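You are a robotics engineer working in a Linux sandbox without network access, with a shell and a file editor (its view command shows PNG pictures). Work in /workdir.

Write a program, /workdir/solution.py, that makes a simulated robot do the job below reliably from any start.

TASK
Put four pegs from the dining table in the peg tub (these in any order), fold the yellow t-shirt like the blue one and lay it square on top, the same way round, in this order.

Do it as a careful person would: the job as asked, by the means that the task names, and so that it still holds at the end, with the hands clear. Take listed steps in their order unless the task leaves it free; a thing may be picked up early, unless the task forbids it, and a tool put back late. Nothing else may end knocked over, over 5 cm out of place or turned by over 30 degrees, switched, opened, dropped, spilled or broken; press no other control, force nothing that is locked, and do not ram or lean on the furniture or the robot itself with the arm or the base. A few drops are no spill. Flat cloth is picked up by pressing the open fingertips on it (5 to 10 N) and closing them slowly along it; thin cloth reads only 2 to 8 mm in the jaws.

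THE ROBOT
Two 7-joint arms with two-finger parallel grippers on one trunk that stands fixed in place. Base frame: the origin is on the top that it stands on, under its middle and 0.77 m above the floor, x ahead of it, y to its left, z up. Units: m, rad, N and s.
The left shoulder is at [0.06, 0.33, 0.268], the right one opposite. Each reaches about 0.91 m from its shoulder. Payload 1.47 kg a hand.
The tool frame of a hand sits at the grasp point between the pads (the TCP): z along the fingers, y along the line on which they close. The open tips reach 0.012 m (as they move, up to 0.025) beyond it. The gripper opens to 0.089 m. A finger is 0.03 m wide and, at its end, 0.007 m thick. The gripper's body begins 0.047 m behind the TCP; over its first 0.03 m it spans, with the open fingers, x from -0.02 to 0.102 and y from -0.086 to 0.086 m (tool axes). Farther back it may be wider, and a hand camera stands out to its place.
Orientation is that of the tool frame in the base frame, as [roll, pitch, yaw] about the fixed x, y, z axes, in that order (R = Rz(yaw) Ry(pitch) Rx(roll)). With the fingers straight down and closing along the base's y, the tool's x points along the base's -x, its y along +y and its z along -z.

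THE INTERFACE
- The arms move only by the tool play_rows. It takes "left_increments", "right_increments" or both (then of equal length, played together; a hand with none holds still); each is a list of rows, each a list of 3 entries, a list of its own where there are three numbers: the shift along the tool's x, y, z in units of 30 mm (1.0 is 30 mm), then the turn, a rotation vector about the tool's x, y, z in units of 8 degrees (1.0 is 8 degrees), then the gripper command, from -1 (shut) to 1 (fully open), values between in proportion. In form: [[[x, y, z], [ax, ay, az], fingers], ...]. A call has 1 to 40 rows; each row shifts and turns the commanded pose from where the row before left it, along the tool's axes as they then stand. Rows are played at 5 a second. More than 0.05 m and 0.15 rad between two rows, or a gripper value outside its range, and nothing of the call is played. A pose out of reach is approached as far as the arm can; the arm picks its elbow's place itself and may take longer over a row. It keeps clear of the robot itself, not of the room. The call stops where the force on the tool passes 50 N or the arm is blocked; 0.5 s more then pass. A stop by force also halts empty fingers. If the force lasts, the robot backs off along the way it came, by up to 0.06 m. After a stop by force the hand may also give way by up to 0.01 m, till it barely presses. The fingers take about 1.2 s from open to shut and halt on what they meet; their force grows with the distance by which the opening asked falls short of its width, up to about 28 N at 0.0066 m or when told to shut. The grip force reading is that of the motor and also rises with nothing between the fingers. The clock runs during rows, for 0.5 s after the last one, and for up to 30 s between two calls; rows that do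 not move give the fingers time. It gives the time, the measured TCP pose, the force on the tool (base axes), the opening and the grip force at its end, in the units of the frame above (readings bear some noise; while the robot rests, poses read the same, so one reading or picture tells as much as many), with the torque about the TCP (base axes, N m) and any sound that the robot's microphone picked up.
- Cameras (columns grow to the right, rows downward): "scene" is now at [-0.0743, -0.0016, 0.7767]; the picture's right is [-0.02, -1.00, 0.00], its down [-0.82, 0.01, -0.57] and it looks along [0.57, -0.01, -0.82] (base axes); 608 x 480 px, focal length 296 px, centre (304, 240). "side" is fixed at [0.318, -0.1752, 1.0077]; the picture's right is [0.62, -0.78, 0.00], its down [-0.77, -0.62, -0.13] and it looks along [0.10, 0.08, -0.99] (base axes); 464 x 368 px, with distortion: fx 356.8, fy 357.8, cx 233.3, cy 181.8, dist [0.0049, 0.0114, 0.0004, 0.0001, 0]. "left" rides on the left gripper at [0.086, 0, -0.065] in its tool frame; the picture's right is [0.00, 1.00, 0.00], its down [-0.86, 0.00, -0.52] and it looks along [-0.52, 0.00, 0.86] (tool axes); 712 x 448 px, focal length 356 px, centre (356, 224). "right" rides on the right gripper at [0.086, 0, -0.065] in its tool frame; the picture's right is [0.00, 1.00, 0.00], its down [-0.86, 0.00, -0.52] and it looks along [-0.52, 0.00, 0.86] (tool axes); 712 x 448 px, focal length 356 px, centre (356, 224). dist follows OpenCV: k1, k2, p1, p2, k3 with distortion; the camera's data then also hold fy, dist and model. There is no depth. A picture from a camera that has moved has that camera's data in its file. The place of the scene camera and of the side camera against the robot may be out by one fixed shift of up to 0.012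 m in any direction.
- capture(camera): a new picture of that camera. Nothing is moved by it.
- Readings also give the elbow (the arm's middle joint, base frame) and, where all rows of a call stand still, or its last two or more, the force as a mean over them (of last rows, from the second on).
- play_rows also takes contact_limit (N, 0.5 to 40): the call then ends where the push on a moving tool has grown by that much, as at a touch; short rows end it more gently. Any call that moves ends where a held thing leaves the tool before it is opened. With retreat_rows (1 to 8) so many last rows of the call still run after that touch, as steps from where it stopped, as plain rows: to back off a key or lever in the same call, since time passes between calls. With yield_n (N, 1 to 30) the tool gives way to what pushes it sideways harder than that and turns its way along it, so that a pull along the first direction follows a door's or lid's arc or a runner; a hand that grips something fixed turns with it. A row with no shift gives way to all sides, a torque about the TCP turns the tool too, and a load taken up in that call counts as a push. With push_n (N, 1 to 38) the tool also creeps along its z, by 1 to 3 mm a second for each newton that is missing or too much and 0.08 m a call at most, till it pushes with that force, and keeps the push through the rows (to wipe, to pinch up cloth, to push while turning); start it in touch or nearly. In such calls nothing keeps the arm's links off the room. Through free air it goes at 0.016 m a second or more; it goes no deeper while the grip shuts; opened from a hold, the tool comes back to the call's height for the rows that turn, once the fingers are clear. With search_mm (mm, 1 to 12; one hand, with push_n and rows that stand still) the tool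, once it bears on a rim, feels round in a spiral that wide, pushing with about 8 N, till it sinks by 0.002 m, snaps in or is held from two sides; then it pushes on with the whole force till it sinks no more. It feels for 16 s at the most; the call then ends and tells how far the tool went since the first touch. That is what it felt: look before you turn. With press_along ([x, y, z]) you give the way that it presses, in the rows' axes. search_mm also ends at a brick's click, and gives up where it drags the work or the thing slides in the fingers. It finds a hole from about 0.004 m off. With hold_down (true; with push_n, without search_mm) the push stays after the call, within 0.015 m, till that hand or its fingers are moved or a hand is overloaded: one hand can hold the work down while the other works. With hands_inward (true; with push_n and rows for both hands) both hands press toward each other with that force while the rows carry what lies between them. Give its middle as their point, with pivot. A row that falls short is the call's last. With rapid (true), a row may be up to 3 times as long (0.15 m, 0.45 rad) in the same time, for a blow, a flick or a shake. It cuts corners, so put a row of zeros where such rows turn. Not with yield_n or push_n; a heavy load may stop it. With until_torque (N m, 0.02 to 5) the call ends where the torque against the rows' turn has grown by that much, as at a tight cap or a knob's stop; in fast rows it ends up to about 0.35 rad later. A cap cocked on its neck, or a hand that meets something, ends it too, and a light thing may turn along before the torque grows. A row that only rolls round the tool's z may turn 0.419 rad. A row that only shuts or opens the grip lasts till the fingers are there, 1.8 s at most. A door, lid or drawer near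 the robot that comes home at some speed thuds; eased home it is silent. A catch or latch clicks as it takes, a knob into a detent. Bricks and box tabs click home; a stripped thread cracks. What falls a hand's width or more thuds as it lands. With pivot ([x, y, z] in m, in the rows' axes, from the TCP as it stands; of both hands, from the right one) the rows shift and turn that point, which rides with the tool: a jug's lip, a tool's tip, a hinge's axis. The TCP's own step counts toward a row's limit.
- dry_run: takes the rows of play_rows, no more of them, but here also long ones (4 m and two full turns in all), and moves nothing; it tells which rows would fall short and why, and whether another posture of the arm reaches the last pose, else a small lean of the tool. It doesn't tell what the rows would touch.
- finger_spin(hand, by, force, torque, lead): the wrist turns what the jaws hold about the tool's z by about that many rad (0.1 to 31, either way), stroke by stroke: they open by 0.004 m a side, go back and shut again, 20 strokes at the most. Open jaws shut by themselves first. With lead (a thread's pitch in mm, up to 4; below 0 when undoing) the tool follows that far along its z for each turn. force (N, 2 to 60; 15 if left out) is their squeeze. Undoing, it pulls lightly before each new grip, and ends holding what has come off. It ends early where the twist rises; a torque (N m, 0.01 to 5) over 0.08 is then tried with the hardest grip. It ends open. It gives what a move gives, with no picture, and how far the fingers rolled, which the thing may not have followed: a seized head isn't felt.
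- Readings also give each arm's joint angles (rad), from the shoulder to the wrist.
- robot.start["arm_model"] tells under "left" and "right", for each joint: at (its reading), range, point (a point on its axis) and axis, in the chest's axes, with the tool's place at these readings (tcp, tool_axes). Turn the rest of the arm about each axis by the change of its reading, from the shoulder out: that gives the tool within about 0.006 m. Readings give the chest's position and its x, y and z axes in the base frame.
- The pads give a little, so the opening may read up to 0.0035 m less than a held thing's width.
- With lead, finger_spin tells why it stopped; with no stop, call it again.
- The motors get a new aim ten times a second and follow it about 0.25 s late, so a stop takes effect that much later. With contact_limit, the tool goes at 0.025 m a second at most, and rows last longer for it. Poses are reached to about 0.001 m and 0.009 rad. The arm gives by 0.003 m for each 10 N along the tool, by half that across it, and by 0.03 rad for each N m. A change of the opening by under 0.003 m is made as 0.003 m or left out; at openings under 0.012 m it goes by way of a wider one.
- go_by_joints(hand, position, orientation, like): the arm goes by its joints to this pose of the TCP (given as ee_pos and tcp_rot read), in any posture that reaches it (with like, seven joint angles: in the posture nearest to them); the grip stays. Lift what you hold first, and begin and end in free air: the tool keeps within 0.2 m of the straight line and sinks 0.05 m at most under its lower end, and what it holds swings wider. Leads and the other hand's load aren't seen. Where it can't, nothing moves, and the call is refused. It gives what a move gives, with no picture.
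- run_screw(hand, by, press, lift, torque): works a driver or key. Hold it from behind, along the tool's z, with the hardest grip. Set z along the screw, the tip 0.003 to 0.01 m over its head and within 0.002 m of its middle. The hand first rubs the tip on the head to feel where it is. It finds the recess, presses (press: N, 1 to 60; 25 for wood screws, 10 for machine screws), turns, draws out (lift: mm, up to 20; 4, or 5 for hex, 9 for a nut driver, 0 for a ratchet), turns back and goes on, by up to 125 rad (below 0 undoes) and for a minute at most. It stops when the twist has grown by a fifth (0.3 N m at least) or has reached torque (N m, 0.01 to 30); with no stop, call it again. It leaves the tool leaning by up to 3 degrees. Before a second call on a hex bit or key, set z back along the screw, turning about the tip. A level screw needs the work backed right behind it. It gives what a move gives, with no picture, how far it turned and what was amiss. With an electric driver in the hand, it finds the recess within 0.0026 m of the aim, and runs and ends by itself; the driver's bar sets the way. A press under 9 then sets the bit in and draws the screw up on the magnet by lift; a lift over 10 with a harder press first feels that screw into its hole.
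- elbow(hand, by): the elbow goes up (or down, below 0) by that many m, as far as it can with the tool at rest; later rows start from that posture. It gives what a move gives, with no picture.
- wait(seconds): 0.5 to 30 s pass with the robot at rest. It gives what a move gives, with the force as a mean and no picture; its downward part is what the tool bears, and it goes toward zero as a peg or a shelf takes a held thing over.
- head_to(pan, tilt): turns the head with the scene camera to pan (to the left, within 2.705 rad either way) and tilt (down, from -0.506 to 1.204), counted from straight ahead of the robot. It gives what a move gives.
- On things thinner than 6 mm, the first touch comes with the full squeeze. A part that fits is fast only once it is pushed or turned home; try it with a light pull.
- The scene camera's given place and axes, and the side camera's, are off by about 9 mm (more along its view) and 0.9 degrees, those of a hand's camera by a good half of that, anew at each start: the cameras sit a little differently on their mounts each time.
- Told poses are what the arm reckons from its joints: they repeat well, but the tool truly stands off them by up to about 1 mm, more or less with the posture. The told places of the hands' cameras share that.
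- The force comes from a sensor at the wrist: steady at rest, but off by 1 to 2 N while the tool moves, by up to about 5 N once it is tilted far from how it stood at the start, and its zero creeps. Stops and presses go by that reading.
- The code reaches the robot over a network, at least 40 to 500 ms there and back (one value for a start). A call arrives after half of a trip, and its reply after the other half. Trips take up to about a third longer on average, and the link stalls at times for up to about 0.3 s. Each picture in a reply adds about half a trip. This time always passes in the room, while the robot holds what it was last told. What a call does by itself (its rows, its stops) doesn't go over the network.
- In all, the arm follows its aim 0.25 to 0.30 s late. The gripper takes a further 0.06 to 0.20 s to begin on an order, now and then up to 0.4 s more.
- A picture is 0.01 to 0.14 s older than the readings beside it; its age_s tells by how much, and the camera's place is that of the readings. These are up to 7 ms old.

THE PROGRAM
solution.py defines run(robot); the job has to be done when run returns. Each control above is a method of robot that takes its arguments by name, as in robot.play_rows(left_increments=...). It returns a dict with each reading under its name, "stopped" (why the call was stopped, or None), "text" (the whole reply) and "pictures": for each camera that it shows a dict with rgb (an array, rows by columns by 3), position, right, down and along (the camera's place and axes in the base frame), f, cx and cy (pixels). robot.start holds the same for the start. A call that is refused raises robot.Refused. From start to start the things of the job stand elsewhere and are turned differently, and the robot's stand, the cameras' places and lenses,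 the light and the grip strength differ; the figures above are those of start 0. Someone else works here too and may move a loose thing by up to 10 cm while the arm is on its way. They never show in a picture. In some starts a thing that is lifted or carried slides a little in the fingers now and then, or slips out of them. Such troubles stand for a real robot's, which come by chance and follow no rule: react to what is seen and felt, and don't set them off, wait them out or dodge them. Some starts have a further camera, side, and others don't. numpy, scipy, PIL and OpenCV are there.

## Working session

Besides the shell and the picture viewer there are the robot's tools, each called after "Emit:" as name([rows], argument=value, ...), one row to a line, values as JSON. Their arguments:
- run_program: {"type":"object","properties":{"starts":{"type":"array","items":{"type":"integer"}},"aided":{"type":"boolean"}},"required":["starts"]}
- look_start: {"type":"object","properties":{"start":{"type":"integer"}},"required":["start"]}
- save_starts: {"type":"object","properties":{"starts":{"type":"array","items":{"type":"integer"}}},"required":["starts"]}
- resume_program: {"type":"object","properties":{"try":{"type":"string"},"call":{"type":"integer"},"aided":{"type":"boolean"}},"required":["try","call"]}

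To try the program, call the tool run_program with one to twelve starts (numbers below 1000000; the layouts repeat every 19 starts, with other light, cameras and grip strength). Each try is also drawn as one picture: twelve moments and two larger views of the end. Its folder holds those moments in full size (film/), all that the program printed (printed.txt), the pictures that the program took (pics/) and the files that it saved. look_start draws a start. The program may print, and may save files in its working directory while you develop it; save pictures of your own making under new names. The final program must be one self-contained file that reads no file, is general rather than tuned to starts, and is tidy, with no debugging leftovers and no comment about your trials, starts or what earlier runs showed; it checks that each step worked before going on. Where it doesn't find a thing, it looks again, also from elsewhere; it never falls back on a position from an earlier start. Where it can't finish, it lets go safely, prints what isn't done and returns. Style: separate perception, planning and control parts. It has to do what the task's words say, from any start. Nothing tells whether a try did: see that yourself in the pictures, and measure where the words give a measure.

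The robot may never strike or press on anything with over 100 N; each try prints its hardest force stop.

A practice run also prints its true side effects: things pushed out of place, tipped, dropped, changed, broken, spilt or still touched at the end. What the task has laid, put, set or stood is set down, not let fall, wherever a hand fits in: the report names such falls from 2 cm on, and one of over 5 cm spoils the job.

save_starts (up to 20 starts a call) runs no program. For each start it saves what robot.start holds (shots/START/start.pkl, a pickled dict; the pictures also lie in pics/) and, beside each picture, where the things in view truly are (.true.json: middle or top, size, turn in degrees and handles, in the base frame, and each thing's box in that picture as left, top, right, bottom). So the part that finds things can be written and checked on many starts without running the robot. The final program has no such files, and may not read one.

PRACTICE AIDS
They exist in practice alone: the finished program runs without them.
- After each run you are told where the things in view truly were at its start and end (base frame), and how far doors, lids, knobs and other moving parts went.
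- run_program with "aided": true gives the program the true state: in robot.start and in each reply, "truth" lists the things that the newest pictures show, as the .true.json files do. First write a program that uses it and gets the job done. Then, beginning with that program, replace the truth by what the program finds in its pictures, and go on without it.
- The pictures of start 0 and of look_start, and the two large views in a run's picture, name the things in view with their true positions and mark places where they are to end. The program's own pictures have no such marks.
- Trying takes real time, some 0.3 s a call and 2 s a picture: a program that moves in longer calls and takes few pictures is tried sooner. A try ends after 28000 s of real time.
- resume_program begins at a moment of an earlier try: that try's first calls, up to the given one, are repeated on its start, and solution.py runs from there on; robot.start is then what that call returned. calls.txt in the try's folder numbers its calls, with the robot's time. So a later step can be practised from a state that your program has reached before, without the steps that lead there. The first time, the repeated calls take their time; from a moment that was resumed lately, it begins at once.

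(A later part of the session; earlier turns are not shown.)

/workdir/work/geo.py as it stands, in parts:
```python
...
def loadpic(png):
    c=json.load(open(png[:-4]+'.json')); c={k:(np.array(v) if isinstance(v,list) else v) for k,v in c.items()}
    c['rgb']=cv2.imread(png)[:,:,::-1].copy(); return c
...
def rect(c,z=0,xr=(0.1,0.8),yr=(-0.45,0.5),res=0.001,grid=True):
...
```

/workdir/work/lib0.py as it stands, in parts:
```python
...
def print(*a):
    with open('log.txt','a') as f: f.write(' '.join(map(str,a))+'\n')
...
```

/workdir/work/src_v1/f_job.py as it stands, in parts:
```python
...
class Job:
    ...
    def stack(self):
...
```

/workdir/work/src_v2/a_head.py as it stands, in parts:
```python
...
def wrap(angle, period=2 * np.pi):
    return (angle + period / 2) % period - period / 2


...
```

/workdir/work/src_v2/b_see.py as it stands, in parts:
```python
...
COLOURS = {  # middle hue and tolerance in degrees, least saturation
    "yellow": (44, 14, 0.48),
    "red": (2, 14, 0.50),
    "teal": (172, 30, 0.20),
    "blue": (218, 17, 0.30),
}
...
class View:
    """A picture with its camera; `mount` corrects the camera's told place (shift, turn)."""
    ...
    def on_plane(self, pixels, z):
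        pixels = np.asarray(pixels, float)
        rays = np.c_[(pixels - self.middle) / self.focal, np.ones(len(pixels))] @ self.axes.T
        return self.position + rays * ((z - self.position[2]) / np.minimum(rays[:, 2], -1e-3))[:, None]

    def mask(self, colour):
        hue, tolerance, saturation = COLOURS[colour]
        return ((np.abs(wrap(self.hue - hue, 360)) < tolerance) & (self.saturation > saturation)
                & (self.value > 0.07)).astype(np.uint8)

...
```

Emit:
run_program(starts=[1002,2346])

```text
start 1002: the program ran to its end; ended at 445 s after 223 calls; force stops 0; side effects: none; picture: runs/032_start1002/film.png
truly, at the start (base frame, m): peg middle [0.422, -0.195, 0.008], turned 92.0 degrees; line tub top [0.219, -0.21, 0.004], turned 78.0 degrees; peg middle [0.566, -0.272, 0.008], turned 170.0 degrees; peg middle [0.414, -0.335, 0.008], turned 76.0 degrees; peg middle [0.539, -0.373, 0.008], turned 158.0 degrees; yellow t-shirt middle [0.457, 0.03, 0.002], its own corners (two of the hem, then the upper outer ends) [[0.226, -0.136, 0.002], [0.225, 0.197, 0.002], [0.572, 0.283, 0.003], [0.572, -0.222, 0.003]], the middle of its top edge [0.66, 0.03, 0.002], 100% lying open; peg tub middle [0.219, -0.21, 0.028], turned 78.0 degrees
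truly, at the end (base frame, m): peg middle [0.243, -0.211, 0.012], turned 77.0 degrees; line tub top [0.22, -0.208, 0.004], turned 78.0 degrees; peg middle [0.203, -0.203, 0.012], turned 78.0 degrees; peg middle [0.228, -0.186, 0.028], turned 166.0 degrees; peg middle [0.216, -0.224, 0.028], turned 168.0 degrees; yellow t-shirt middle [0.334, 0.328, 0.053], its own corners (two of the hem, then the upper outer ends) [[0.429, 0.346, 0.053], [0.438, 0.291, 0.051], [0.344, 0.396, 0.056], [0.322, 0.381, 0.051]], the middle of its top edge [0.447, 0.319, 0.044], 27% lying open; folded blue t-shirt middle [0.345, 0.322, 0.031], turned -89.0 degrees; folded green t-shirt middle [0.35, 0.328, 0.01], turned -91.0 degrees; peg tub middle [0.22, -0.208, 0.028], turned 78.0 degrees

start 2346: the program ran to its end; ended at 385 s after 213 calls; force stops 0; side effects: none; picture: runs/032_start2346/film.png
truly, at the start (base frame, m): peg middle [0.337, -0.357, 0.008], turned 90.0 degrees; line tub top [0.305, -0.202, 0.004], turned 92.0 degrees; peg middle [0.431, -0.265, 0.008], turned 107.0 degrees; peg middle [0.159, -0.089, 0.008], turned 63.0 degrees; peg middle [0.626, -0.257, 0.008], turned -109.0 degrees; yellow t-shirt middle [0.457, 0.03, 0.002], its own corners (two of the hem, then the upper outer ends) [[0.226, -0.136, 0.002], [0.225, 0.197, 0.002], [0.572, 0.283, 0.003], [0.572, -0.222, 0.003]], the middle of its top edge [0.66, 0.03, 0.002], 100% lying open; peg tub middle [0.305, -0.202, 0.028], turned 92.0 degrees; folded blue t-shirt middle [0.356, 0.336, 0.031], turned -87.0 degrees; folded green t-shirt middle [0.362, 0.342, 0.01], turned -90.0 degrees
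truly, at the end (base frame, m): peg middle [0.327, -0.202, 0.012], turned -87.0 degrees; line tub top [0.306, -0.204, 0.004], turned 92.0 degrees; peg middle [0.288, -0.204, 0.012], turned -86.0 degrees; peg middle [0.304, -0.183, 0.028], turned 3.0 degrees; peg middle [0.309, -0.221, 0.028], turned -178.0 degrees; yellow t-shirt middle [0.346, 0.34, 0.053], its own corners (two of the hem, then the upper outer ends) [[0.45, 0.367, 0.05], [0.455, 0.31, 0.046], [0.362, 0.377, 0.067], [0.329, 0.378, 0.054]], the middle of its top edge [0.453, 0.343, 0.045], 26% lying open; folded blue t-shirt middle [0.357, 0.336, 0.031], turned -87.0 degrees; folded green t-shirt middle [0.362, 0.342, 0.01], turned -90.0 degrees; peg tub middle [0.306, -0.204, 0.028], turned 92.0 degrees
```

View /workdir/runs/032_start1002/film.png

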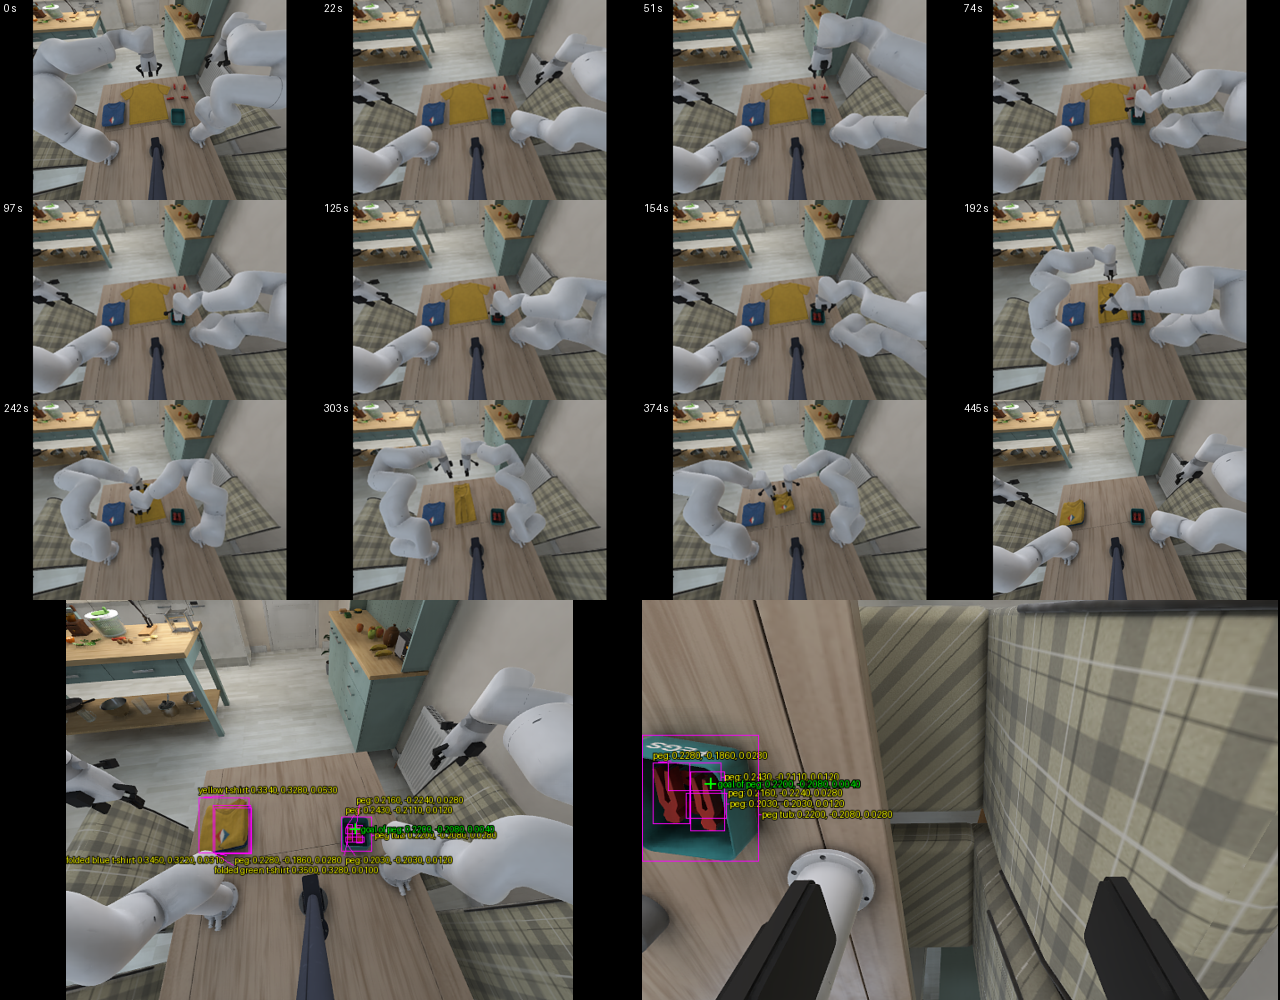

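```bash
cd /workdir; ls runs | tail -8; for d in runs/032_*; do echo $d; cat $d/printed.txt; ls $d $d/pics | tail -8; done
cat > work/t_cast.py <<'EOF'
import sys,glob,json,os; sys.path.insert(0,'/workdir/work')
import numpy as np, cv2
from geo import loadpic, project
G={}; exec(''.join(open(f).read() for f in sorted(glob.glob('/workdir/src/*.py'))),G); globals().update(G)
rows=[]
for d in sorted(glob.glob('/workdir/shots/*')):
    s=os.path.basename(d)
    for cam in ('scene','left','right'):
        f=f'{d}/pics/000_{cam}.png'
        if not os.path.exists(f): continue
        pic=loadpic(f); v=View(cam,pic); T=json.load(open(f[:-4]+'.true.json'))['things']
        for t in T:
            col={'peg':'red','peg tub':'teal','yellow t-shirt':'yellow','folded blue t-shirt':'blue'}.get(t['name'])
            if not col or 'box' not in t: continue
            l,tp,r,b=t['box']; l=max(l,0);tp=max(tp,0)
            h=v.hue[tp:b,l:r].ravel(); sa=v.saturation[tp:b,l:r].ravel(); va=v.value[tp:b,l:r].ravel()
            hue,tol,sat=COLOURS[col]
            m=(np.abs(wrap(h-hue,360))<tol*1.6)&(sa>sat*0.75)&(va>0.07)
            if col=='yellow': m&=sa>0.45
            if m.sum()<{'red':60,'teal':300,'yellow':1500,'blue':500}[col]: continue
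            if col=='red':
                m&=sa>np.percentile(sa[m],50)
            rows.append((s,cam,col,np.median(wrap(h[m]-hue,360))+hue,np.median(sa[m]),np.median(va[m]),m.sum()))
for col in COLOURS:
  for cam in ('scene','left','right'):
    q=[r for r in rows if r[2]==col and r[1]==cam]
    if not q: continue
    out=f'{col:6} {cam:5} n={len(q):3}'
    for k,n in ((3,'hue'),(4,'sat'),(5,'val')):
        z=sorted(q,key=lambda r:r[k]); out+=f' | {n} {z[0][k]:.2f}({z[0][0]}) {z[len(z)//2][k]:.2f} {z[-1][k]:.2f}({z[-1][0]})'
    print(out)
EOF
python3 work/t_cast.py
```

```text
027_start4
027_start5
027_start6
027_start7
027_start9
028_start0
032_start1002
032_start2346
runs/032_start1002
220_left.json
220_left.png
226_left.json
226_left.png
227_right.json
227_right.png
263_left.json
263_left.png
runs/032_start2346
206_left.json
206_left.png
212_left.json
212_left.png
213_right.json
213_right.png
250_left.json
250_left.png
yellow scene n= 79 | hue 37.84(500023) 42.26 47.61(500003) | sat 0.61(15) 0.69 0.74(500033) | val 0.42(500042) 0.56 0.76(500059)
yellow left  n= 79 | hue 40.18(500032) 43.19 50.27(500025) | sat 0.63(500002) 0.69 0.73(500017) | val 0.53(500003) 0.66 0.85(500011)
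yellow right n= 78 | hue 37.58(8) 42.74 49.56(500002) | sat 0.59(500041) 0.65 0.71(500012) | val 0.54(500039) 0.70 0.93(12)
red    scene n=314 | hue -1.00(15) 4.22 7.05(500040) | sat 0.60(500003) 0.72 0.79(500044) | val 0.28(0) 0.42 0.68(500059)
red    left  n=228 | hue 1.01(500041) 3.74 6.46(500015) | sat 0.67(500030) 0.74 0.82(500015) | val 0.27(500015) 0.54 0.77(500059)
red    right n=278 | hue 0.30(500041) 3.18 10.32(500060) | sat 0.61(500060) 0.71 0.79(500060) | val 0.26(10) 0.59 0.88(500059)
teal   scene n= 79 | hue 172.58(500060) 182.31 193.03(15) | sat 0.49(500018) 0.57 0.68(500002) | val 0.18(500018) 0.24 0.31(500026)
teal   left  n= 46 | hue 168.63(500059) 183.46 188.87(15) | sat 0.34(500013) 0.56 0.68(500002) | val 0.20(500019) 0.28 0.54(500013)
teal   right n= 65 | hue 162.61(500045) 178.73 189.82(15) | sat 0.32(500025) 0.50 0.62(500002) | val 0.20(8) 0.27 0.55(13)
blue   scene n= 58 | hue 211.52(500027) 215.36 217.89(500006) | sat 0.47(500034) 0.53 0.59(0) | val 0.29(500042) 0.39 0.50(500059)
blue   left  n= 47 | hue 212.78(3) 215.09 217.64(500022) | sat 0.44(500034) 0.52 0.58(500002) | val 0.19(18) 0.42 0.58(500030)
```

```bash
cd /workdir; cat > work/t_cast2.py <<'EOF'
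import sys,glob,json,os; sys.path.insert(0,'/workdir/work')
import numpy as np, cv2
from geo import loadpic, project
G={}; exec(''.join(open(f).read() for f in sorted(glob.glob('/workdir/src/*.py'))),G); globals().update(G)
rows=[]
for d in sorted(glob.glob('/workdir/shots/*')):
    s=os.path.basename(d)
    for cam in ('scene','left','right'):
        f=f'{d}/pics/000_{cam}.png'
        pic=loadpic(f); v=View(cam,pic); T=json.load(open(f[:-4]+'.true.json'))['things']
        H,W=v.hue.shape
        px=np.stack(np.meshgrid(np.arange(W),np.arange(H)),-1).reshape(-1,2)
        P=v.on_plane(px,0).reshape(H,W,3)
        m=(P[...,0]>0.1)&(P[...,0]<0.7)&(np.abs(P[...,1])<0.4)
        for t in T:
            if 'box' in t:
                l,tp,r,b=t['box']; m[max(tp-12,0):b+12,max(l-12,0):r+12]=False
        wood=m&(v.saturation>0.15)&(np.abs(v.hue-22)<20)&(v.value>0.15)
        if wood.sum()<500: continue
        rows.append((s,cam,np.median(v.hue[wood]),np.median(v.saturation[wood]),np.percentile(v.saturation[wood],99),(v.mask('red')[m]).sum(),(v.mask('yellow')[m]).sum(),m.sum()))
for cam in ('scene','left','right'):
    q=[r for r in rows if r[1]==cam]; print(cam,len(q))
    for k,n in ((2,'hue'),(3,'sat'),(4,'sat99'),(5,'red px'),(6,'yellow px')):
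        z=sorted(q,key=lambda r:r[k]); print('  ',n,[(r[0],round(float(r[k]),2)) for r in z[:2]],round(float(z[len(z)//2][k]),2),[(r[0],round(float(r[k]),2)) for r in z[-4:]])
EOF
python3 work/t_cast2.py
cat > work/ends.py <<'EOF'
import sys,glob,os; sys.path.insert(0,'/workdir/work')
import numpy as np, cv2
from geo import loadpic, rect
tiles=[]
for d in sorted(sum([glob.glob(f'/workdir/runs/{r}_*') for r in sys.argv[1].split(',')],[])):
    f=sorted(glob.glob(d+'/pics/*_left.png'))[-1]; p=loadpic(f); x,y,_=p['position']
    im=rect(p,0.055,(x+0.02-0.16,x+0.02+0.16),(y-0.15,y+0.15),float(os.environ.get('RES',0.001)),False)
    im=cv2.resize(im,(int(0.30/float(os.environ.get('RES',0.001))),int(0.32/float(os.environ.get('RES',0.001)))))
    cv2.putText(im,os.path.basename(d),(3,14),0,0.5,(255,255,255),1); tiles.append(im)
    t=open(d+'/printed.txt').read().strip() if os.path.exists(d+'/printed.txt') else ''
    if t: print(d,t)
C=int(os.environ.get('COLS',4))
while len(tiles)%C: tiles.append(np.zeros_like(tiles[0]))
cv2.imwrite('/workdir/work/m1.png',np.vstack([np.hstack(tiles[i:i+C]) for i in range(0,len(tiles),C)]))
EOF
RES=0.0006 COLS=2 python3 work/ends.py 032
```

```text
scene 78
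   hue [('500039', 20.05), ('500006', 20.07)] 28.25 [('500027', 34.93), ('0', 38.01), ('500003', 38.93), ('500008', 39.5)]
   sat [('500010', 0.16), ('0', 0.17)] 0.23 [('10', 0.31), ('500060', 0.31), ('500012', 0.31), ('500033', 0.33)]
   sat99 [('500010', 0.18), ('500038', 0.21)] 0.29 [('500044', 0.38), ('500034', 0.39), ('500033', 0.39), ('500018', 0.4)]
   red px [('0', 0.0), ('10', 0.0)] 0.0 [('500045', 19.0), ('500012', 24.0), ('11', 27.0), ('500033', 42.0)]
   yellow px [('0', 0.0), ('1', 0.0)] 0.0 [('6', 0.0), ('7', 0.0), ('8', 0.0), ('9', 0.0)]
left 79
   hue [('500010', 21.16), ('500041', 22.13)] 29.02 [('500008', 34.65), ('500005', 35.7), ('500002', 36.19), ('500025', 37.52)]
   sat [('500025', 0.16), ('500005', 0.17)] 0.25 [('500018', 0.33), ('500034', 0.33), ('500017', 0.33), ('18', 0.37)]
   sat99 [('500025', 0.17), ('15', 0.21)] 0.31 [('500024', 0.39), ('500017', 0.4), ('18', 0.42), ('500034', 0.43)]
   red px [('0', 0.0), ('1', 0.0)] 0.0 [('8', 0.0), ('9', 0.0), ('13', 1.0), ('500052', 7.0)]
   yellow px [('0', 0.0), ('1', 0.0)] 0.0 [('8', 0.0), ('9', 0.0), ('500044', 7.0), ('500017', 12.0)]
right 79
   hue [('500030', 22.11), ('500041', 22.14)] 28.93 [('500011', 34.44), ('0', 34.9), ('500033', 35.08), ('3', 36.85)]
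   sat [('15', 0.16), ('500010', 0.16)] 0.25 [('5', 0.32), ('500012', 0.35), ('500034', 0.35), ('8', 0.35)]
   sat99 [('15', 0.19), ('500010', 0.22)] 0.32 [('500045', 0.42), ('500034', 0.45), ('8', 0.49), ('500060', 0.52)]
   red px [('0', 0.0), ('1', 0.0)] 0.0 [('6', 0.0), ('7', 0.0), ('8', 0.0), ('9', 0.0)]
   yellow px [('1', 0.0), ('10', 0.0)] 0.0 [('2', 9.0), ('500012', 49.0), ('500033', 52.0), ('500060', 160.0)]
```

View /workdir/work/m1.png

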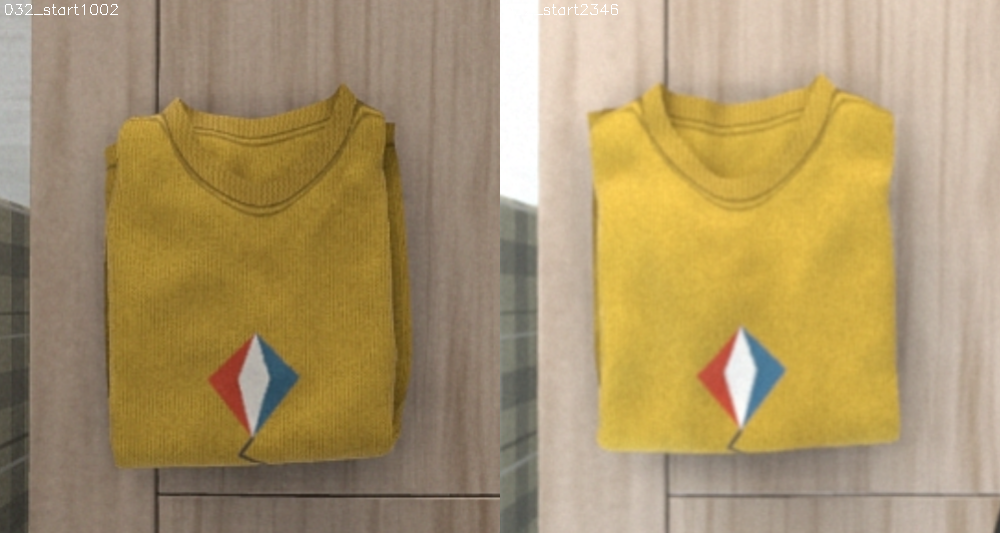

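Emit:
run_program(starts=[500060,500034,500033,500003,500025,500059,500045,500002,500023,500018,500041,500042])

```text
start 500060: the program ran to its end; ended at 432 s after 219 calls; force stops 0; side effects: none; picture: runs/033_start500060/film.png
truly, at the start (base frame, m): peg middle [0.618, -0.384, 0.008], turned -27.0 degrees; line tub top [0.291, -0.269, 0.004], turned 95.0 degrees; peg middle [0.384, -0.393, 0.008], turned 78.0 degrees; peg middle [0.519, -0.305, 0.008], turned 58.0 degrees; peg middle [0.7, -0.289, 0.008], turned 9.0 degrees; yellow t-shirt middle [0.507, -0.02, 0.002], its own corners (two of the hem, then the upper outer ends) [[0.276, -0.186, 0.002], [0.275, 0.147, 0.002], [0.622, 0.233, 0.003], [0.622, -0.272, 0.003]], the middle of its top edge [0.71, -0.02, 0.002], 100% lying open; peg tub middle [0.291, -0.269, 0.028], turned 95.0 degrees; folded blue t-shirt middle [0.393, 0.275, 0.031], turned -89.0 degrees; folded green t-shirt middle [0.398, 0.282, 0.01], turned -91.0 degrees
truly, at the end (base frame, m): peg middle [0.314, -0.266, 0.012], turned 94.0 degrees; line tub top [0.291, -0.269, 0.004], turned 95.0 degrees; peg middle [0.275, -0.27, 0.012], turned 95.0 degrees; peg middle [0.292, -0.247, 0.028], turned 7.0 degrees; peg middle [0.294, -0.285, 0.028], turned 6.0 degrees; yellow t-shirt middle [0.382, 0.278, 0.053], its own corners (two of the hem, then the upper outer ends) [[0.483, 0.311, 0.05], [0.486, 0.251, 0.051], [0.404, 0.33, 0.061], [0.371, 0.329, 0.05]], the middle of its top edge [0.494, 0.278, 0.045], 27% lying open; folded blue t-shirt middle [0.393, 0.275, 0.031], turned -89.0 degrees; peg tub middle [0.291, -0.269, 0.028], turned 95.0 degrees; folded green t-shirt middle [0.398, 0.282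, 0.01], turned -91.0 degrees

start 500034: the program ran to its end; ended at 347 s after 203 calls; force stops 0; side effects: none; picture: runs/033_start500034/film.png
truly, at the start (base frame, m): peg middle [0.34, -0.361, 0.008], turned 81.0 degrees; line tub top [0.369, -0.206, 0.004], turned 89.0 degrees; peg middle [0.616, -0.24, 0.008], turned -162.0 degrees; peg middle [0.386, -0.319, 0.008], turned 89.0 degrees; peg middle [0.509, -0.279, 0.008], turned -164.0 degrees; yellow t-shirt middle [0.457, 0.03, 0.002], its own corners (two of the hem, then the upper outer ends) [[0.226, -0.136, 0.002], [0.225, 0.197, 0.002], [0.572, 0.283, 0.003], [0.572, -0.222, 0.003]], the middle of its top edge [0.66, 0.03, 0.002], 100% lying open; peg tub middle [0.369, -0.206, 0.028], turned 89.0 degrees; folded blue t-shirt middle [0.345, 0.346, 0.031], turned -88.0 degrees
truly, at the end (base frame, m): peg middle [0.391, -0.206, 0.012], turned -88.0 degrees; line tub top [0.37, -0.205, 0.004], turned 89.0 degrees; peg middle [0.354, -0.204, 0.012], turned 89.0 degrees; peg middle [0.369, -0.185, 0.028], turned 177.0 degrees; peg middle [0.369, -0.223, 0.028], turned -1.0 degrees; yellow t-shirt middle [0.331, 0.345, 0.053], its own corners (two of the hem, then the upper outer ends) [[0.436, 0.381, 0.05], [0.432, 0.324, 0.051], [0.348, 0.398, 0.06], [0.326, 0.391, 0.05]], the middle of its top edge [0.437, 0.36, 0.049], 28% lying open; folded blue t-shirt middle [0.346, 0.346, 0.031], turned -88.0 degrees; folded green t-shirt middle [0.351, 0.352, 0.01], turned -90.0 degrees; peg tub middle [0.37, -0.205, 0.028], turned 89.0 degrees

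start 500033: the program ran to its end; ended at 368 s after 203 calls; force stops 0; side effects: none; picture: runs/033_start500033/film.png
truly, at the start (base frame, m): peg middle [0.471, -0.251, 0.008], turned -44.0 degrees; line tub top [0.339, -0.214, 0.004], turned 100.0 degrees; peg middle [0.43, -0.351, 0.008], turned 97.0 degrees; peg middle [0.51, -0.364, 0.008], turned -84.0 degrees; peg middle [0.361, -0.344, 0.008], turned 85.0 degrees; yellow t-shirt middle [0.457, 0.03, 0.002], its own corners (two of the hem, then the upper outer ends) [[0.226, -0.136, 0.002], [0.225, 0.197, 0.002], [0.572, 0.283, 0.003], [0.572, -0.222, 0.003]], the middle of its top edge [0.66, 0.03, 0.002], 100% lying open; peg tub middle [0.339, -0.214, 0.028], turned 100.0 degrees
truly, at the end (base frame, m): peg middle [0.36, -0.209, 0.012], turned -78.0 degrees; line tub top [0.339, -0.214, 0.004], turned 100.0 degrees; peg middle [0.322, -0.217, 0.012], turned 100.0 degrees; peg middle [0.337, -0.195, 0.028], turned 12.0 degrees; peg middle [0.342, -0.232, 0.028], turned 10.0 degrees; yellow t-shirt middle [0.357, 0.35, 0.053], its own corners (two of the hem, then the upper outer ends) [[0.457, 0.396, 0.049], [0.461, 0.323, 0.048], [0.378, 0.402, 0.055], [0.363, 0.356, 0.047]], the middle of its top edge [0.462, 0.359, 0.043], 28% lying open; folded blue t-shirt middle [0.368, 0.346, 0.031], turned -86.0 degrees; folded green t-shirt middle [0.373, 0.352, 0.01], turned -89.0 degrees; peg tub middle [0.339, -0.214, 0.028], turned 100.0 degrees

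start 500003: the program ran to its end; ended at 347 s after 203 calls; force stops 0; side effects: none; picture: runs/033_start500003/film.png
truly, at the start (base frame, m): peg middle [0.618, -0.384, 0.008], turned -27.0 degrees; line tub top [0.291, -0.269, 0.004], turned 95.0 degrees; peg middle [0.384, -0.393, 0.008], turned 78.0 degrees; peg middle [0.519, -0.305, 0.008], turned 58.0 degrees; peg middle [0.7, -0.289, 0.008], turned 9.0 degrees; yellow t-shirt middle [0.507, -0.02, 0.002], its own corners (two of the hem, then the upper outer ends) [[0.276, -0.186, 0.002], [0.275, 0.147, 0.002], [0.622, 0.233, 0.003], [0.622, -0.272, 0.003]], the middle of its top edge [0.71, -0.02, 0.002], 100% lying open; peg tub middle [0.291, -0.269, 0.028], turned 95.0 degrees; folded blue t-shirt middle [0.393, 0.275, 0.031], turned -89.0 degrees; folded green t-shirt middle [0.398, 0.282, 0.01], turned -91.0 degrees
truly, at the end (base frame, m): peg middle [0.313, -0.268, 0.012], turned 93.0 degrees; line tub top [0.292, -0.27, 0.004], turned 95.0 degrees; peg middle [0.275, -0.271, 0.012], turned 96.0 degrees; peg middle [0.289, -0.25, 0.028], turned 7.0 degrees; peg middle [0.294, -0.288, 0.028], turned 7.0 degrees; yellow t-shirt middle [0.381, 0.278, 0.053], its own corners (two of the hem, then the upper outer ends) [[0.484, 0.319, 0.051], [0.485, 0.254, 0.051], [0.398, 0.318, 0.065], [0.375, 0.333, 0.05]], the middle of its top edge [0.49, 0.273, 0.05], 28% lying open; folded blue t-shirt middle [0.393, 0.276, 0.031], turned -89.0 degrees; peg tub middle [0.292, -0.27, 0.028], turned 95.0 degrees; folded green t-shirt middle [0.398, 0.282, 0.01], turned -91.0 degrees

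start 500025: the program ran to its end; ended at 408 s after 205 calls; force stops 0; side effects: none; picture: runs/033_start500025/film.png
truly, at the start (base frame, m): peg middle [0.414, -0.317, 0.008], turned 94.0 degrees; line tub top [0.336, -0.207, 0.004], turned 91.0 degrees; peg middle [0.63, -0.247, 0.008], turned 48.0 degrees; peg middle [0.632, -0.332, 0.008], turned 89.0 degrees; peg middle [0.456, -0.287, 0.008], turned -97.0 degrees; yellow t-shirt middle [0.457, 0.03, 0.002], its own corners (two of the hem, then the upper outer ends) [[0.226, -0.136, 0.002], [0.225, 0.197, 0.002], [0.572, 0.283, 0.003], [0.572, -0.222, 0.003]], the middle of its top edge [0.66, 0.03, 0.002], 100% lying open; peg tub middle [0.336, -0.207, 0.028], turned 91.0 degrees; folded blue t-shirt middle [0.345, 0.319, 0.031], turned -89.0 degrees; folded green t-shirt middle [0.35, 0.325, 0.01], turned -91.0 degrees
truly, at the end (base frame, m): peg middle [0.36, -0.208, 0.012], turned -87.0 degrees; line tub top [0.336, -0.207, 0.004], turned 91.0 degrees; peg middle [0.32, -0.21, 0.012], turned -88.0 degrees; peg middle [0.336, -0.187, 0.028], turned 0.0 degrees; peg middle [0.335, -0.225, 0.028], turned 1.0 degrees; yellow t-shirt middle [0.329, 0.322, 0.052], its own corners (two of the hem, then the upper outer ends) [[0.432, 0.365, 0.049], [0.432, 0.292, 0.048], [0.358, 0.362, 0.056], [0.324, 0.365, 0.052]], the middle of its top edge [0.437, 0.329, 0.045], 28% lying open; folded blue t-shirt middle [0.346, 0.319, 0.031], turned -89.0 degrees; folded green t-shirt middle [0.35, 0.325, 0.01], turned -91.0 degrees; peg tub middle [0.336, -0.207, 0.028], turned 91.0 degrees

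start 500059: the program ran to its end; ended at 412 s after 205 calls; force stops 0; side effects: none; picture: runs/033_start500059/film.png
truly, at the start (base frame, m): peg middle [0.56, -0.364, 0.008], turned 172.0 degrees; line tub top [0.44, -0.252, 0.004], turned 96.0 degrees; peg middle [0.706, -0.301, 0.008], turned -42.0 degrees; peg middle [0.612, -0.304, 0.008], turned -14.0 degrees; peg middle [0.213, -0.086, 0.008], turned 73.0 degrees; yellow t-shirt middle [0.507, -0.02, 0.002], its own corners (two of the hem, then the upper outer ends) [[0.276, -0.186, 0.002], [0.275, 0.147, 0.002], [0.622, 0.233, 0.003], [0.622, -0.272, 0.003]], the middle of its top edge [0.71, -0.02, 0.002], 100% lying open; peg tub middle [0.44, -0.252, 0.028], turned 96.0 degrees; folded blue t-shirt middle [0.393, 0.275, 0.031], turned -89.0 degrees; folded green t-shirt middle [0.398, 0.282, 0.01], turned -91.0 degrees
truly, at the end (base frame, m): peg middle [0.461, -0.25, 0.012], turned 94.0 degrees; line tub top [0.44, -0.252, 0.004], turned 96.0 degrees; peg middle [0.423, -0.255, 0.012], turned -84.0 degrees; peg middle [0.438, -0.232, 0.028], turned 8.0 degrees; peg middle [0.442, -0.27, 0.028], turned 6.0 degrees; yellow t-shirt middle [0.387, 0.278, 0.053], its own corners (two of the hem, then the upper outer ends) [[0.492, 0.322, 0.052], [0.493, 0.25, 0.051], [0.405, 0.316, 0.058], [0.378, 0.336, 0.051]], the middle of its top edge [0.494, 0.273, 0.048], 28% lying open; folded blue t-shirt middle [0.394, 0.275, 0.031], turned -89.0 degrees; folded green t-shirt middle [0.398, 0.282, 0.01], turned -91.0 degrees; peg tub middle [0.44, -0.252, 0.028], turned 96.0 degrees

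start 500045: the program ran to its end; ended at 395 s after 202 calls; force stops 0; side effects: none; picture: runs/033_start500045/film.png
truly, at the start (base frame, m): peg middle [0.575, -0.259, 0.008], turned 178.0 degrees; line tub top [0.354, -0.204, 0.004], turned 97.0 degrees; peg middle [0.25, -0.251, 0.008], turned 80.0 degrees; peg middle [0.41, -0.323, 0.008], turned 108.0 degrees; peg middle [0.49, -0.317, 0.008], turned -12.0 degrees; yellow t-shirt middle [0.457, 0.03, 0.002], its own corners (two of the hem, then the upper outer ends) [[0.226, -0.136, 0.002], [0.225, 0.197, 0.002], [0.572, 0.283, 0.003], [0.572, -0.222, 0.003]], the middle of its top edge [0.66, 0.03, 0.002], 100% lying open; peg tub middle [0.354, -0.204, 0.028], turned 97.0 degrees
truly, at the end (base frame, m): peg middle [0.373, -0.201, 0.012], turned -82.0 degrees; line tub top [0.354, -0.205, 0.004], turned 97.0 degrees; peg middle [0.336, -0.203, 0.012], turned 98.0 degrees; peg middle [0.351, -0.183, 0.028], turned 9.0 degrees; peg middle [0.361, -0.221, 0.028], turned -174.0 degrees; yellow t-shirt middle [0.338, 0.351, 0.052], its own corners (two of the hem, then the upper outer ends) [[0.438, 0.394, 0.051], [0.447, 0.328, 0.051], [0.352, 0.418, 0.055], [0.34, 0.369, 0.046]], the middle of its top edge [0.445, 0.335, 0.053], 28% lying open; folded blue t-shirt middle [0.349, 0.345, 0.031], turned -87.0 degrees; folded green t-shirt middle [0.353, 0.351, 0.01], turned -90.0 degrees; peg tub middle [0.354, -0.205, 0.028], turned 97.0 degrees

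start 500002: the program ran to its end; ended at 375 s after 205 calls; force stops 0; side effects: none; picture: runs/033_start500002/film.png
truly, at the start (base frame, m): peg middle [0.56, -0.365, 0.008], turned 172.0 degrees; line tub top [0.44, -0.253, 0.004], turned 96.0 degrees; peg middle [0.706, -0.301, 0.008], turned -42.0 degrees; peg middle [0.612, -0.304, 0.008], turned -14.0 degrees; peg middle [0.213, -0.086, 0.008], turned 73.0 degrees; yellow t-shirt middle [0.507, -0.02, 0.002], its own corners (two of the hem, then the upper outer ends) [[0.276, -0.187, 0.002], [0.276, 0.146, 0.002], [0.622, 0.232, 0.003], [0.622, -0.272, 0.003]], the middle of its top edge [0.71, -0.02, 0.002], 100% lying open; peg tub middle [0.44, -0.253, 0.028], turned 96.0 degrees; folded blue t-shirt middle [0.393, 0.275, 0.031], turned -89.0 degrees; folded green t-shirt middle [0.398, 0.282, 0.01], turned -91.0 degrees
truly, at the end (base frame, m): peg middle [0.462, -0.252, 0.012], turned 93.0 degrees; line tub top [0.44, -0.252, 0.004], turned 96.0 degrees; peg middle [0.424, -0.255, 0.012], turned 96.0 degrees; peg middle [0.439, -0.233, 0.028], turned -176.0 degrees; peg middle [0.442, -0.271, 0.028], turned 6.0 degrees; yellow t-shirt middle [0.38, 0.282, 0.053], its own corners (two of the hem, then the upper outer ends) [[0.481, 0.317, 0.05], [0.484, 0.256, 0.05], [0.399, 0.324, 0.054], [0.38, 0.285, 0.046]], the middle of its top edge [0.49, 0.278, 0.046], 27% lying open; folded blue t-shirt middle [0.394, 0.275, 0.031], turned -89.0 degrees; folded green t-shirt middle [0.399, 0.282, 0.01], turned -91.0 degrees; peg tub middle [0.44, -0.252, 0.028], turned 96.0 degrees

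start 500023: the program ran to its end; ended at 362 s after 213 calls; force stops 0; side effects: none; picture: runs/033_start500023/film.png
truly, at the start (base frame, m): peg middle [0.68, -0.358, 0.008], turned 27.0 degrees; line tub top [0.328, -0.211, 0.004], turned 96.0 degrees; peg middle [0.564, -0.305, 0.008], turned -77.0 degrees; peg middle [0.684, -0.211, 0.008], turned -173.0 degrees; peg middle [0.371, -0.33, 0.008], turned 70.0 degrees; yellow t-shirt middle [0.507, 0.03, 0.002], its own corners (two of the hem, then the upper outer ends) [[0.276, -0.137, 0.002], [0.276, 0.196, 0.002], [0.622, 0.282, 0.003], [0.622, -0.222, 0.003]], the middle of its top edge [0.71, 0.03, 0.002], 100% lying open; peg tub middle [0.328, -0.211, 0.028], turned 96.0 degrees; folded blue t-shirt middle [0.4, 0.335, 0.031], turned -89.0 degrees; folded green t-shirt middle [0.406, 0.341, 0.01], turned -92.0 degrees
truly, at the end (base frame, m): peg middle [0.35, -0.211, 0.012], turned 94.0 degrees; line tub top [0.329, -0.212, 0.004], turned 96.0 degrees; peg middle [0.312, -0.215, 0.012], turned -84.0 degrees; peg middle [0.328, -0.192, 0.028], turned 7.0 degrees; peg middle [0.33, -0.23, 0.028], turned 7.0 degrees; yellow t-shirt middle [0.39, 0.338, 0.054], its own corners (two of the hem, then the upper outer ends) [[0.49, 0.363, 0.049], [0.493, 0.304, 0.05], [0.407, 0.388, 0.058], [0.385, 0.38, 0.05]], the middle of its top edge [0.499, 0.34, 0.043], 27% lying open; folded blue t-shirt middle [0.402, 0.335, 0.031], turned -89.0 degrees; folded green t-shirt middle [0.406, 0.341, 0.01], turned -92.0 degrees; peg tub middle [0.329, -0.212, 0.028], turned 96.0 degrees

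start 500018: the program ran to its end; ended at 376 s after 213 calls; force stops 0; side effects: none; picture: runs/033_start500018/film.png
truly, at the start (base frame, m): peg middle [0.422, -0.195, 0.008], turned 92.0 degrees; line tub top [0.219, -0.21, 0.004], turned 78.0 degrees; peg middle [0.566, -0.272, 0.008], turned 170.0 degrees; peg middle [0.414, -0.335, 0.008], turned 76.0 degrees; peg middle [0.539, -0.373, 0.008], turned 158.0 degrees; yellow t-shirt middle [0.457, 0.03, 0.002], its own corners (two of the hem, then the upper outer ends) [[0.226, -0.137, 0.002], [0.226, 0.196, 0.002], [0.572, 0.282, 0.003], [0.572, -0.222, 0.003]], the middle of its top edge [0.66, 0.03, 0.002], 100% lying open; peg tub middle [0.219, -0.21, 0.028], turned 78.0 degrees; folded blue t-shirt middle [0.345, 0.322, 0.031], turned -89.0 degrees; folded green t-shirt middle [0.35, 0.328, 0.01], turned -92.0 degrees
truly, at the end (base frame, m): peg middle [0.245, -0.214, 0.012], turned 77.0 degrees; line tub top [0.22, -0.209, 0.004], turned 78.0 degrees; peg middle [0.204, -0.206, 0.012], turned -100.0 degrees; peg middle [0.224, -0.188, 0.028], turned -9.0 degrees; peg middle [0.214, -0.226, 0.028], turned 168.0 degrees; yellow t-shirt middle [0.331, 0.327, 0.053], its own corners (two of the hem, then the upper outer ends) [[0.436, 0.348, 0.055], [0.436, 0.306, 0.051], [0.349, 0.366, 0.061], [0.329, 0.357, 0.05]], the middle of its top edge [0.439, 0.33, 0.05], 27% lying open; folded blue t-shirt middle [0.345, 0.322, 0.031], turned -89.0 degrees; folded green t-shirt middle [0.351, 0.328, 0.01], turned -92.0 degrees; peg tub middle [0.22, -0.209, 0.028], turned 78.0 degrees

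start 500041: the program ran to its end; ended at 433 s after 225 calls; force stops 0; side effects: none; picture: runs/033_start500041/film.png
truly, at the start (base frame, m): peg middle [0.618, -0.384, 0.008], turned -27.0 degrees; line tub top [0.291, -0.269, 0.004], turned 95.0 degrees; peg middle [0.384, -0.393, 0.008], turned 78.0 degrees; peg middle [0.519, -0.305, 0.008], turned 58.0 degrees; peg middle [0.7, -0.289, 0.008], turned 9.0 degrees; yellow t-shirt middle [0.507, -0.02, 0.002], its own corners (two of the hem, then the upper outer ends) [[0.276, -0.186, 0.002], [0.275, 0.147, 0.002], [0.622, 0.233, 0.003], [0.622, -0.272, 0.003]], the middle of its top edge [0.71, -0.02, 0.002], 100% lying open; peg tub middle [0.291, -0.269, 0.028], turned 95.0 degrees; folded blue t-shirt middle [0.393, 0.275, 0.031], turned -89.0 degrees; folded green t-shirt middle [0.398, 0.282, 0.01], turned -91.0 degrees
truly, at the end (base frame, m): peg middle [0.314, -0.266, 0.012], turned 93.0 degrees; line tub top [0.292, -0.269, 0.004], turned 95.0 degrees; peg middle [0.277, -0.271, 0.012], turned 95.0 degrees; peg middle [0.29, -0.248, 0.028], turned 6.0 degrees; peg middle [0.293, -0.287, 0.028], turned 6.0 degrees; yellow t-shirt middle [0.38, 0.276, 0.053], its own corners (two of the hem, then the upper outer ends) [[0.472, 0.305, 0.048], [0.48, 0.244, 0.048], [0.399, 0.32, 0.061], [0.392, 0.318, 0.05]], the middle of its top edge [0.487, 0.275, 0.043], 28% lying open; folded blue t-shirt middle [0.394, 0.275, 0.031], turned -89.0 degrees; peg tub middle [0.292, -0.269, 0.028], turned 95.0 degrees; folded green t-shirt middle [0.398, 0.282, 0.01], turned -91.0 degrees

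start 500042: the program ran to its end; ended at 381 s after 213 calls; force stops 0; side effects: none; picture: runs/033_start500042/film.png
truly, at the start (base frame, m): peg middle [0.68, -0.358, 0.008], turned 27.0 degrees; line tub top [0.329, -0.211, 0.004], turned 96.0 degrees; peg middle [0.564, -0.305, 0.008], turned -77.0 degrees; peg middle [0.684, -0.21, 0.008], turned -173.0 degrees; peg middle [0.371, -0.33, 0.008], turned 70.0 degrees; yellow t-shirt middle [0.507, 0.03, 0.002], its own corners (two of the hem, then the upper outer ends) [[0.276, -0.136, 0.002], [0.275, 0.197, 0.002], [0.622, 0.283, 0.003], [0.622, -0.222, 0.003]], the middle of its top edge [0.71, 0.03, 0.002], 100% lying open; peg tub middle [0.329, -0.211, 0.028], turned 96.0 degrees; folded blue t-shirt middle [0.4, 0.335, 0.031], turned -89.0 degrees; folded green t-shirt middle [0.406, 0.341, 0.01], turned -92.0 degrees
truly, at the end (base frame, m): peg middle [0.352, -0.209, 0.012], turned 94.0 degrees; line tub top [0.329, -0.211, 0.004], turned 96.0 degrees; peg middle [0.311, -0.213, 0.012], turned -84.0 degrees; peg middle [0.327, -0.191, 0.028], turned 8.0 degrees; peg middle [0.33, -0.229, 0.028], turned 7.0 degrees; yellow t-shirt middle [0.388, 0.338, 0.054], its own corners (two of the hem, then the upper outer ends) [[0.49, 0.361, 0.051], [0.488, 0.311, 0.047], [0.406, 0.381, 0.054], [0.386, 0.371, 0.051]], the middle of its top edge [0.494, 0.339, 0.046], 26% lying open; folded blue t-shirt middle [0.401, 0.335, 0.031], turned -89.0 degrees; folded green t-shirt middle [0.406, 0.341, 0.01], turned -92.0 degrees; peg tub middle [0.329, -0.211, 0.028], turned 96.0 degrees
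```

```bash
cd /workdir; RES=0.0009 COLS=4 python3 work/ends.py 033
```

```text
(no output)
```

View /workdir/work/m1.png

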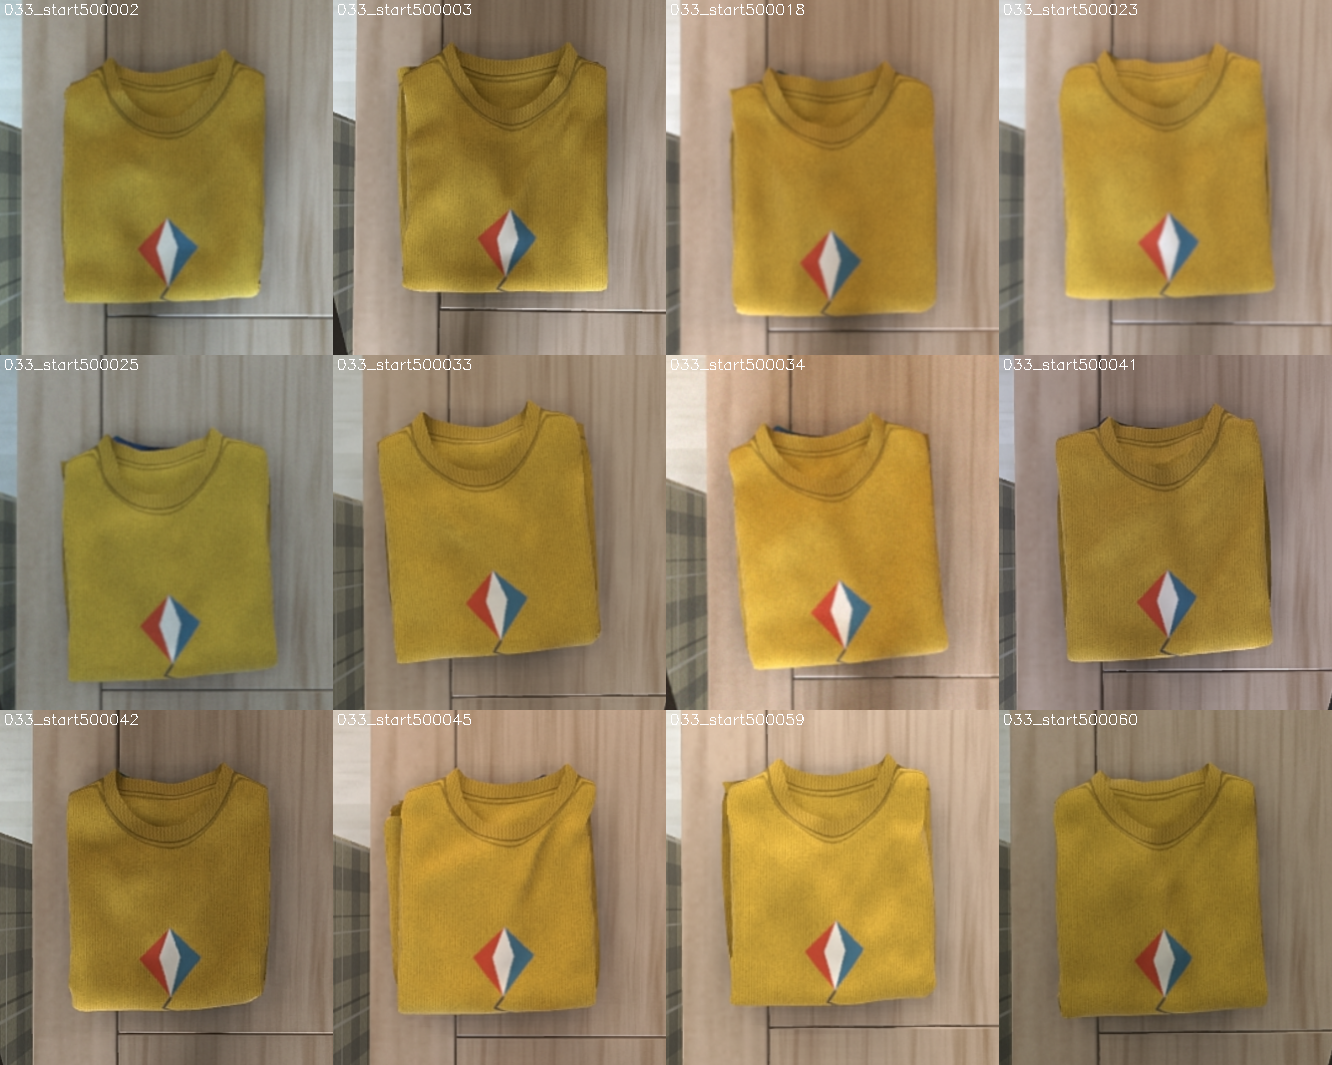

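```bash
cd /workdir; ls runs/033_start500045; head -30 runs/033_start500045/calls.txt | cut -c1-160; ls runs/033_start500045/pics | grep png | head -30 | tr '\n' ' '; python3 - <<'EOF'
import json
for t in json.load(open('/workdir/shots/500060/pics/000_scene.true.json'))['things']:
    if 'blue' in t['name'] or 'green' in t['name']: print(t)
EOF
cat work/skew.py | head -40
```

```text
calls.txt
film
film.png
pics
printed.txt
solution.py
1 3.0 s go_by_joints
2 7.4 s go_by_joints
3 7.8 s capture
4 11.1 s go_by_joints
5 11.4 s capture
6 15.6 s go_by_joints
7 15.9 s capture
8 18.5 s go_by_joints
9 18.8 s capture
10 23.1 s go_by_joints
11 27.4 s go_by_joints
12 27.7 s capture
13 30.2 s go_by_joints
14 30.6 s capture
15 34.0 s go_by_joints
16 34.3 s capture
17 37.5 s go_by_joints
18 39.5 s go_by_joints
19 39.8 s capture
20 42.1 s go_by_joints
21 44.7 s go_by_joints
22 45.0 s capture
23 47.0 s go_by_joints
24 47.3 s capture
25 49.4 s go_by_joints
26 49.8 s capture
27 51.6 s play_rows
28 53.5 s go_by_joints
29 54.8 s play_rows
30 55.1 s capture
000_left.png 000_right.png 000_scene.png 000_side.png 004_scene.png 006_left.png 009_left.png 011_left.png 015_right.png 018_right.png 020_right.png 024_left.png 028_right.png 030_right.png 032_right.png 038_right.png 046_right.png 055_right.png 063_right.png 073_right.png 081_right.png 090_right.png 098_right.png 106_right.png 109_right.png 112_left.png 120_left.png 121_right.png 134_left.png 136_left.png {'name': 'folded blue t-shirt', 'centre': [0.393, 0.275, 0.031], 'size': [0.189, 0.229, 0.021], 'yaw': -89.0, 'tilt': 0, 'foot_top_z': [0.021, 0.042], 'box': [161, 234, 227, 303]}
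{'name': 'folded green t-shirt', 'centre': [0.398, 0.282, 0.01], 'size': [0.189, 0.229, 0.021], 'yaw': -91.0, 'tilt': 0, 'foot_top_z': [0.0, 0.021], 'box': [161, 242, 228, 304]}
import sys,glob,re,ast,numpy as np
for d in sorted(sum([glob.glob(f'/workdir/runs/{r}*') for r in sys.argv[1].split(',')],[]),key=lambda d:(d.split('/')[-1][:3],int(d.split('start')[-1]))):
    L=open(d+'/log.txt').read().split('\n'); out=[]; grips=''
    for i,l in enumerate(L):
        m=re.search(r'find_folded ShirtBox\(([-.\d]+),([-.\d]+) a([-.\d]+) L([.\d]+) W([.\d]+)',l)
        if m and 'truth' in L[i+2]:
            x,y,a,Ln,W=map(float,m.groups()); t=ast.literal_eval(L[i+2].split('truth ')[1]); a=np.radians(a)
            n=np.array(t['neck'][:2])-[x,y]; out.append((round(1000*(n@[-np.sin(a),np.cos(a)])),round(1000*W),round(1000*Ln)))
        if 'lay_over<fold_across' in l and l.split()[1].startswith(('pinch','carry')): grips+=' '.join(re.findall(r'g([.\d]+/[.\d]+)',l))+' | '
    v=[l for l in L if 'variant' in l]
    print(d.split('/')[-1].ljust(16),[o for k,o in enumerate(out) if k in(0,1,3,len(out)-1)],grips,v[0][-40:] if v else '')
```

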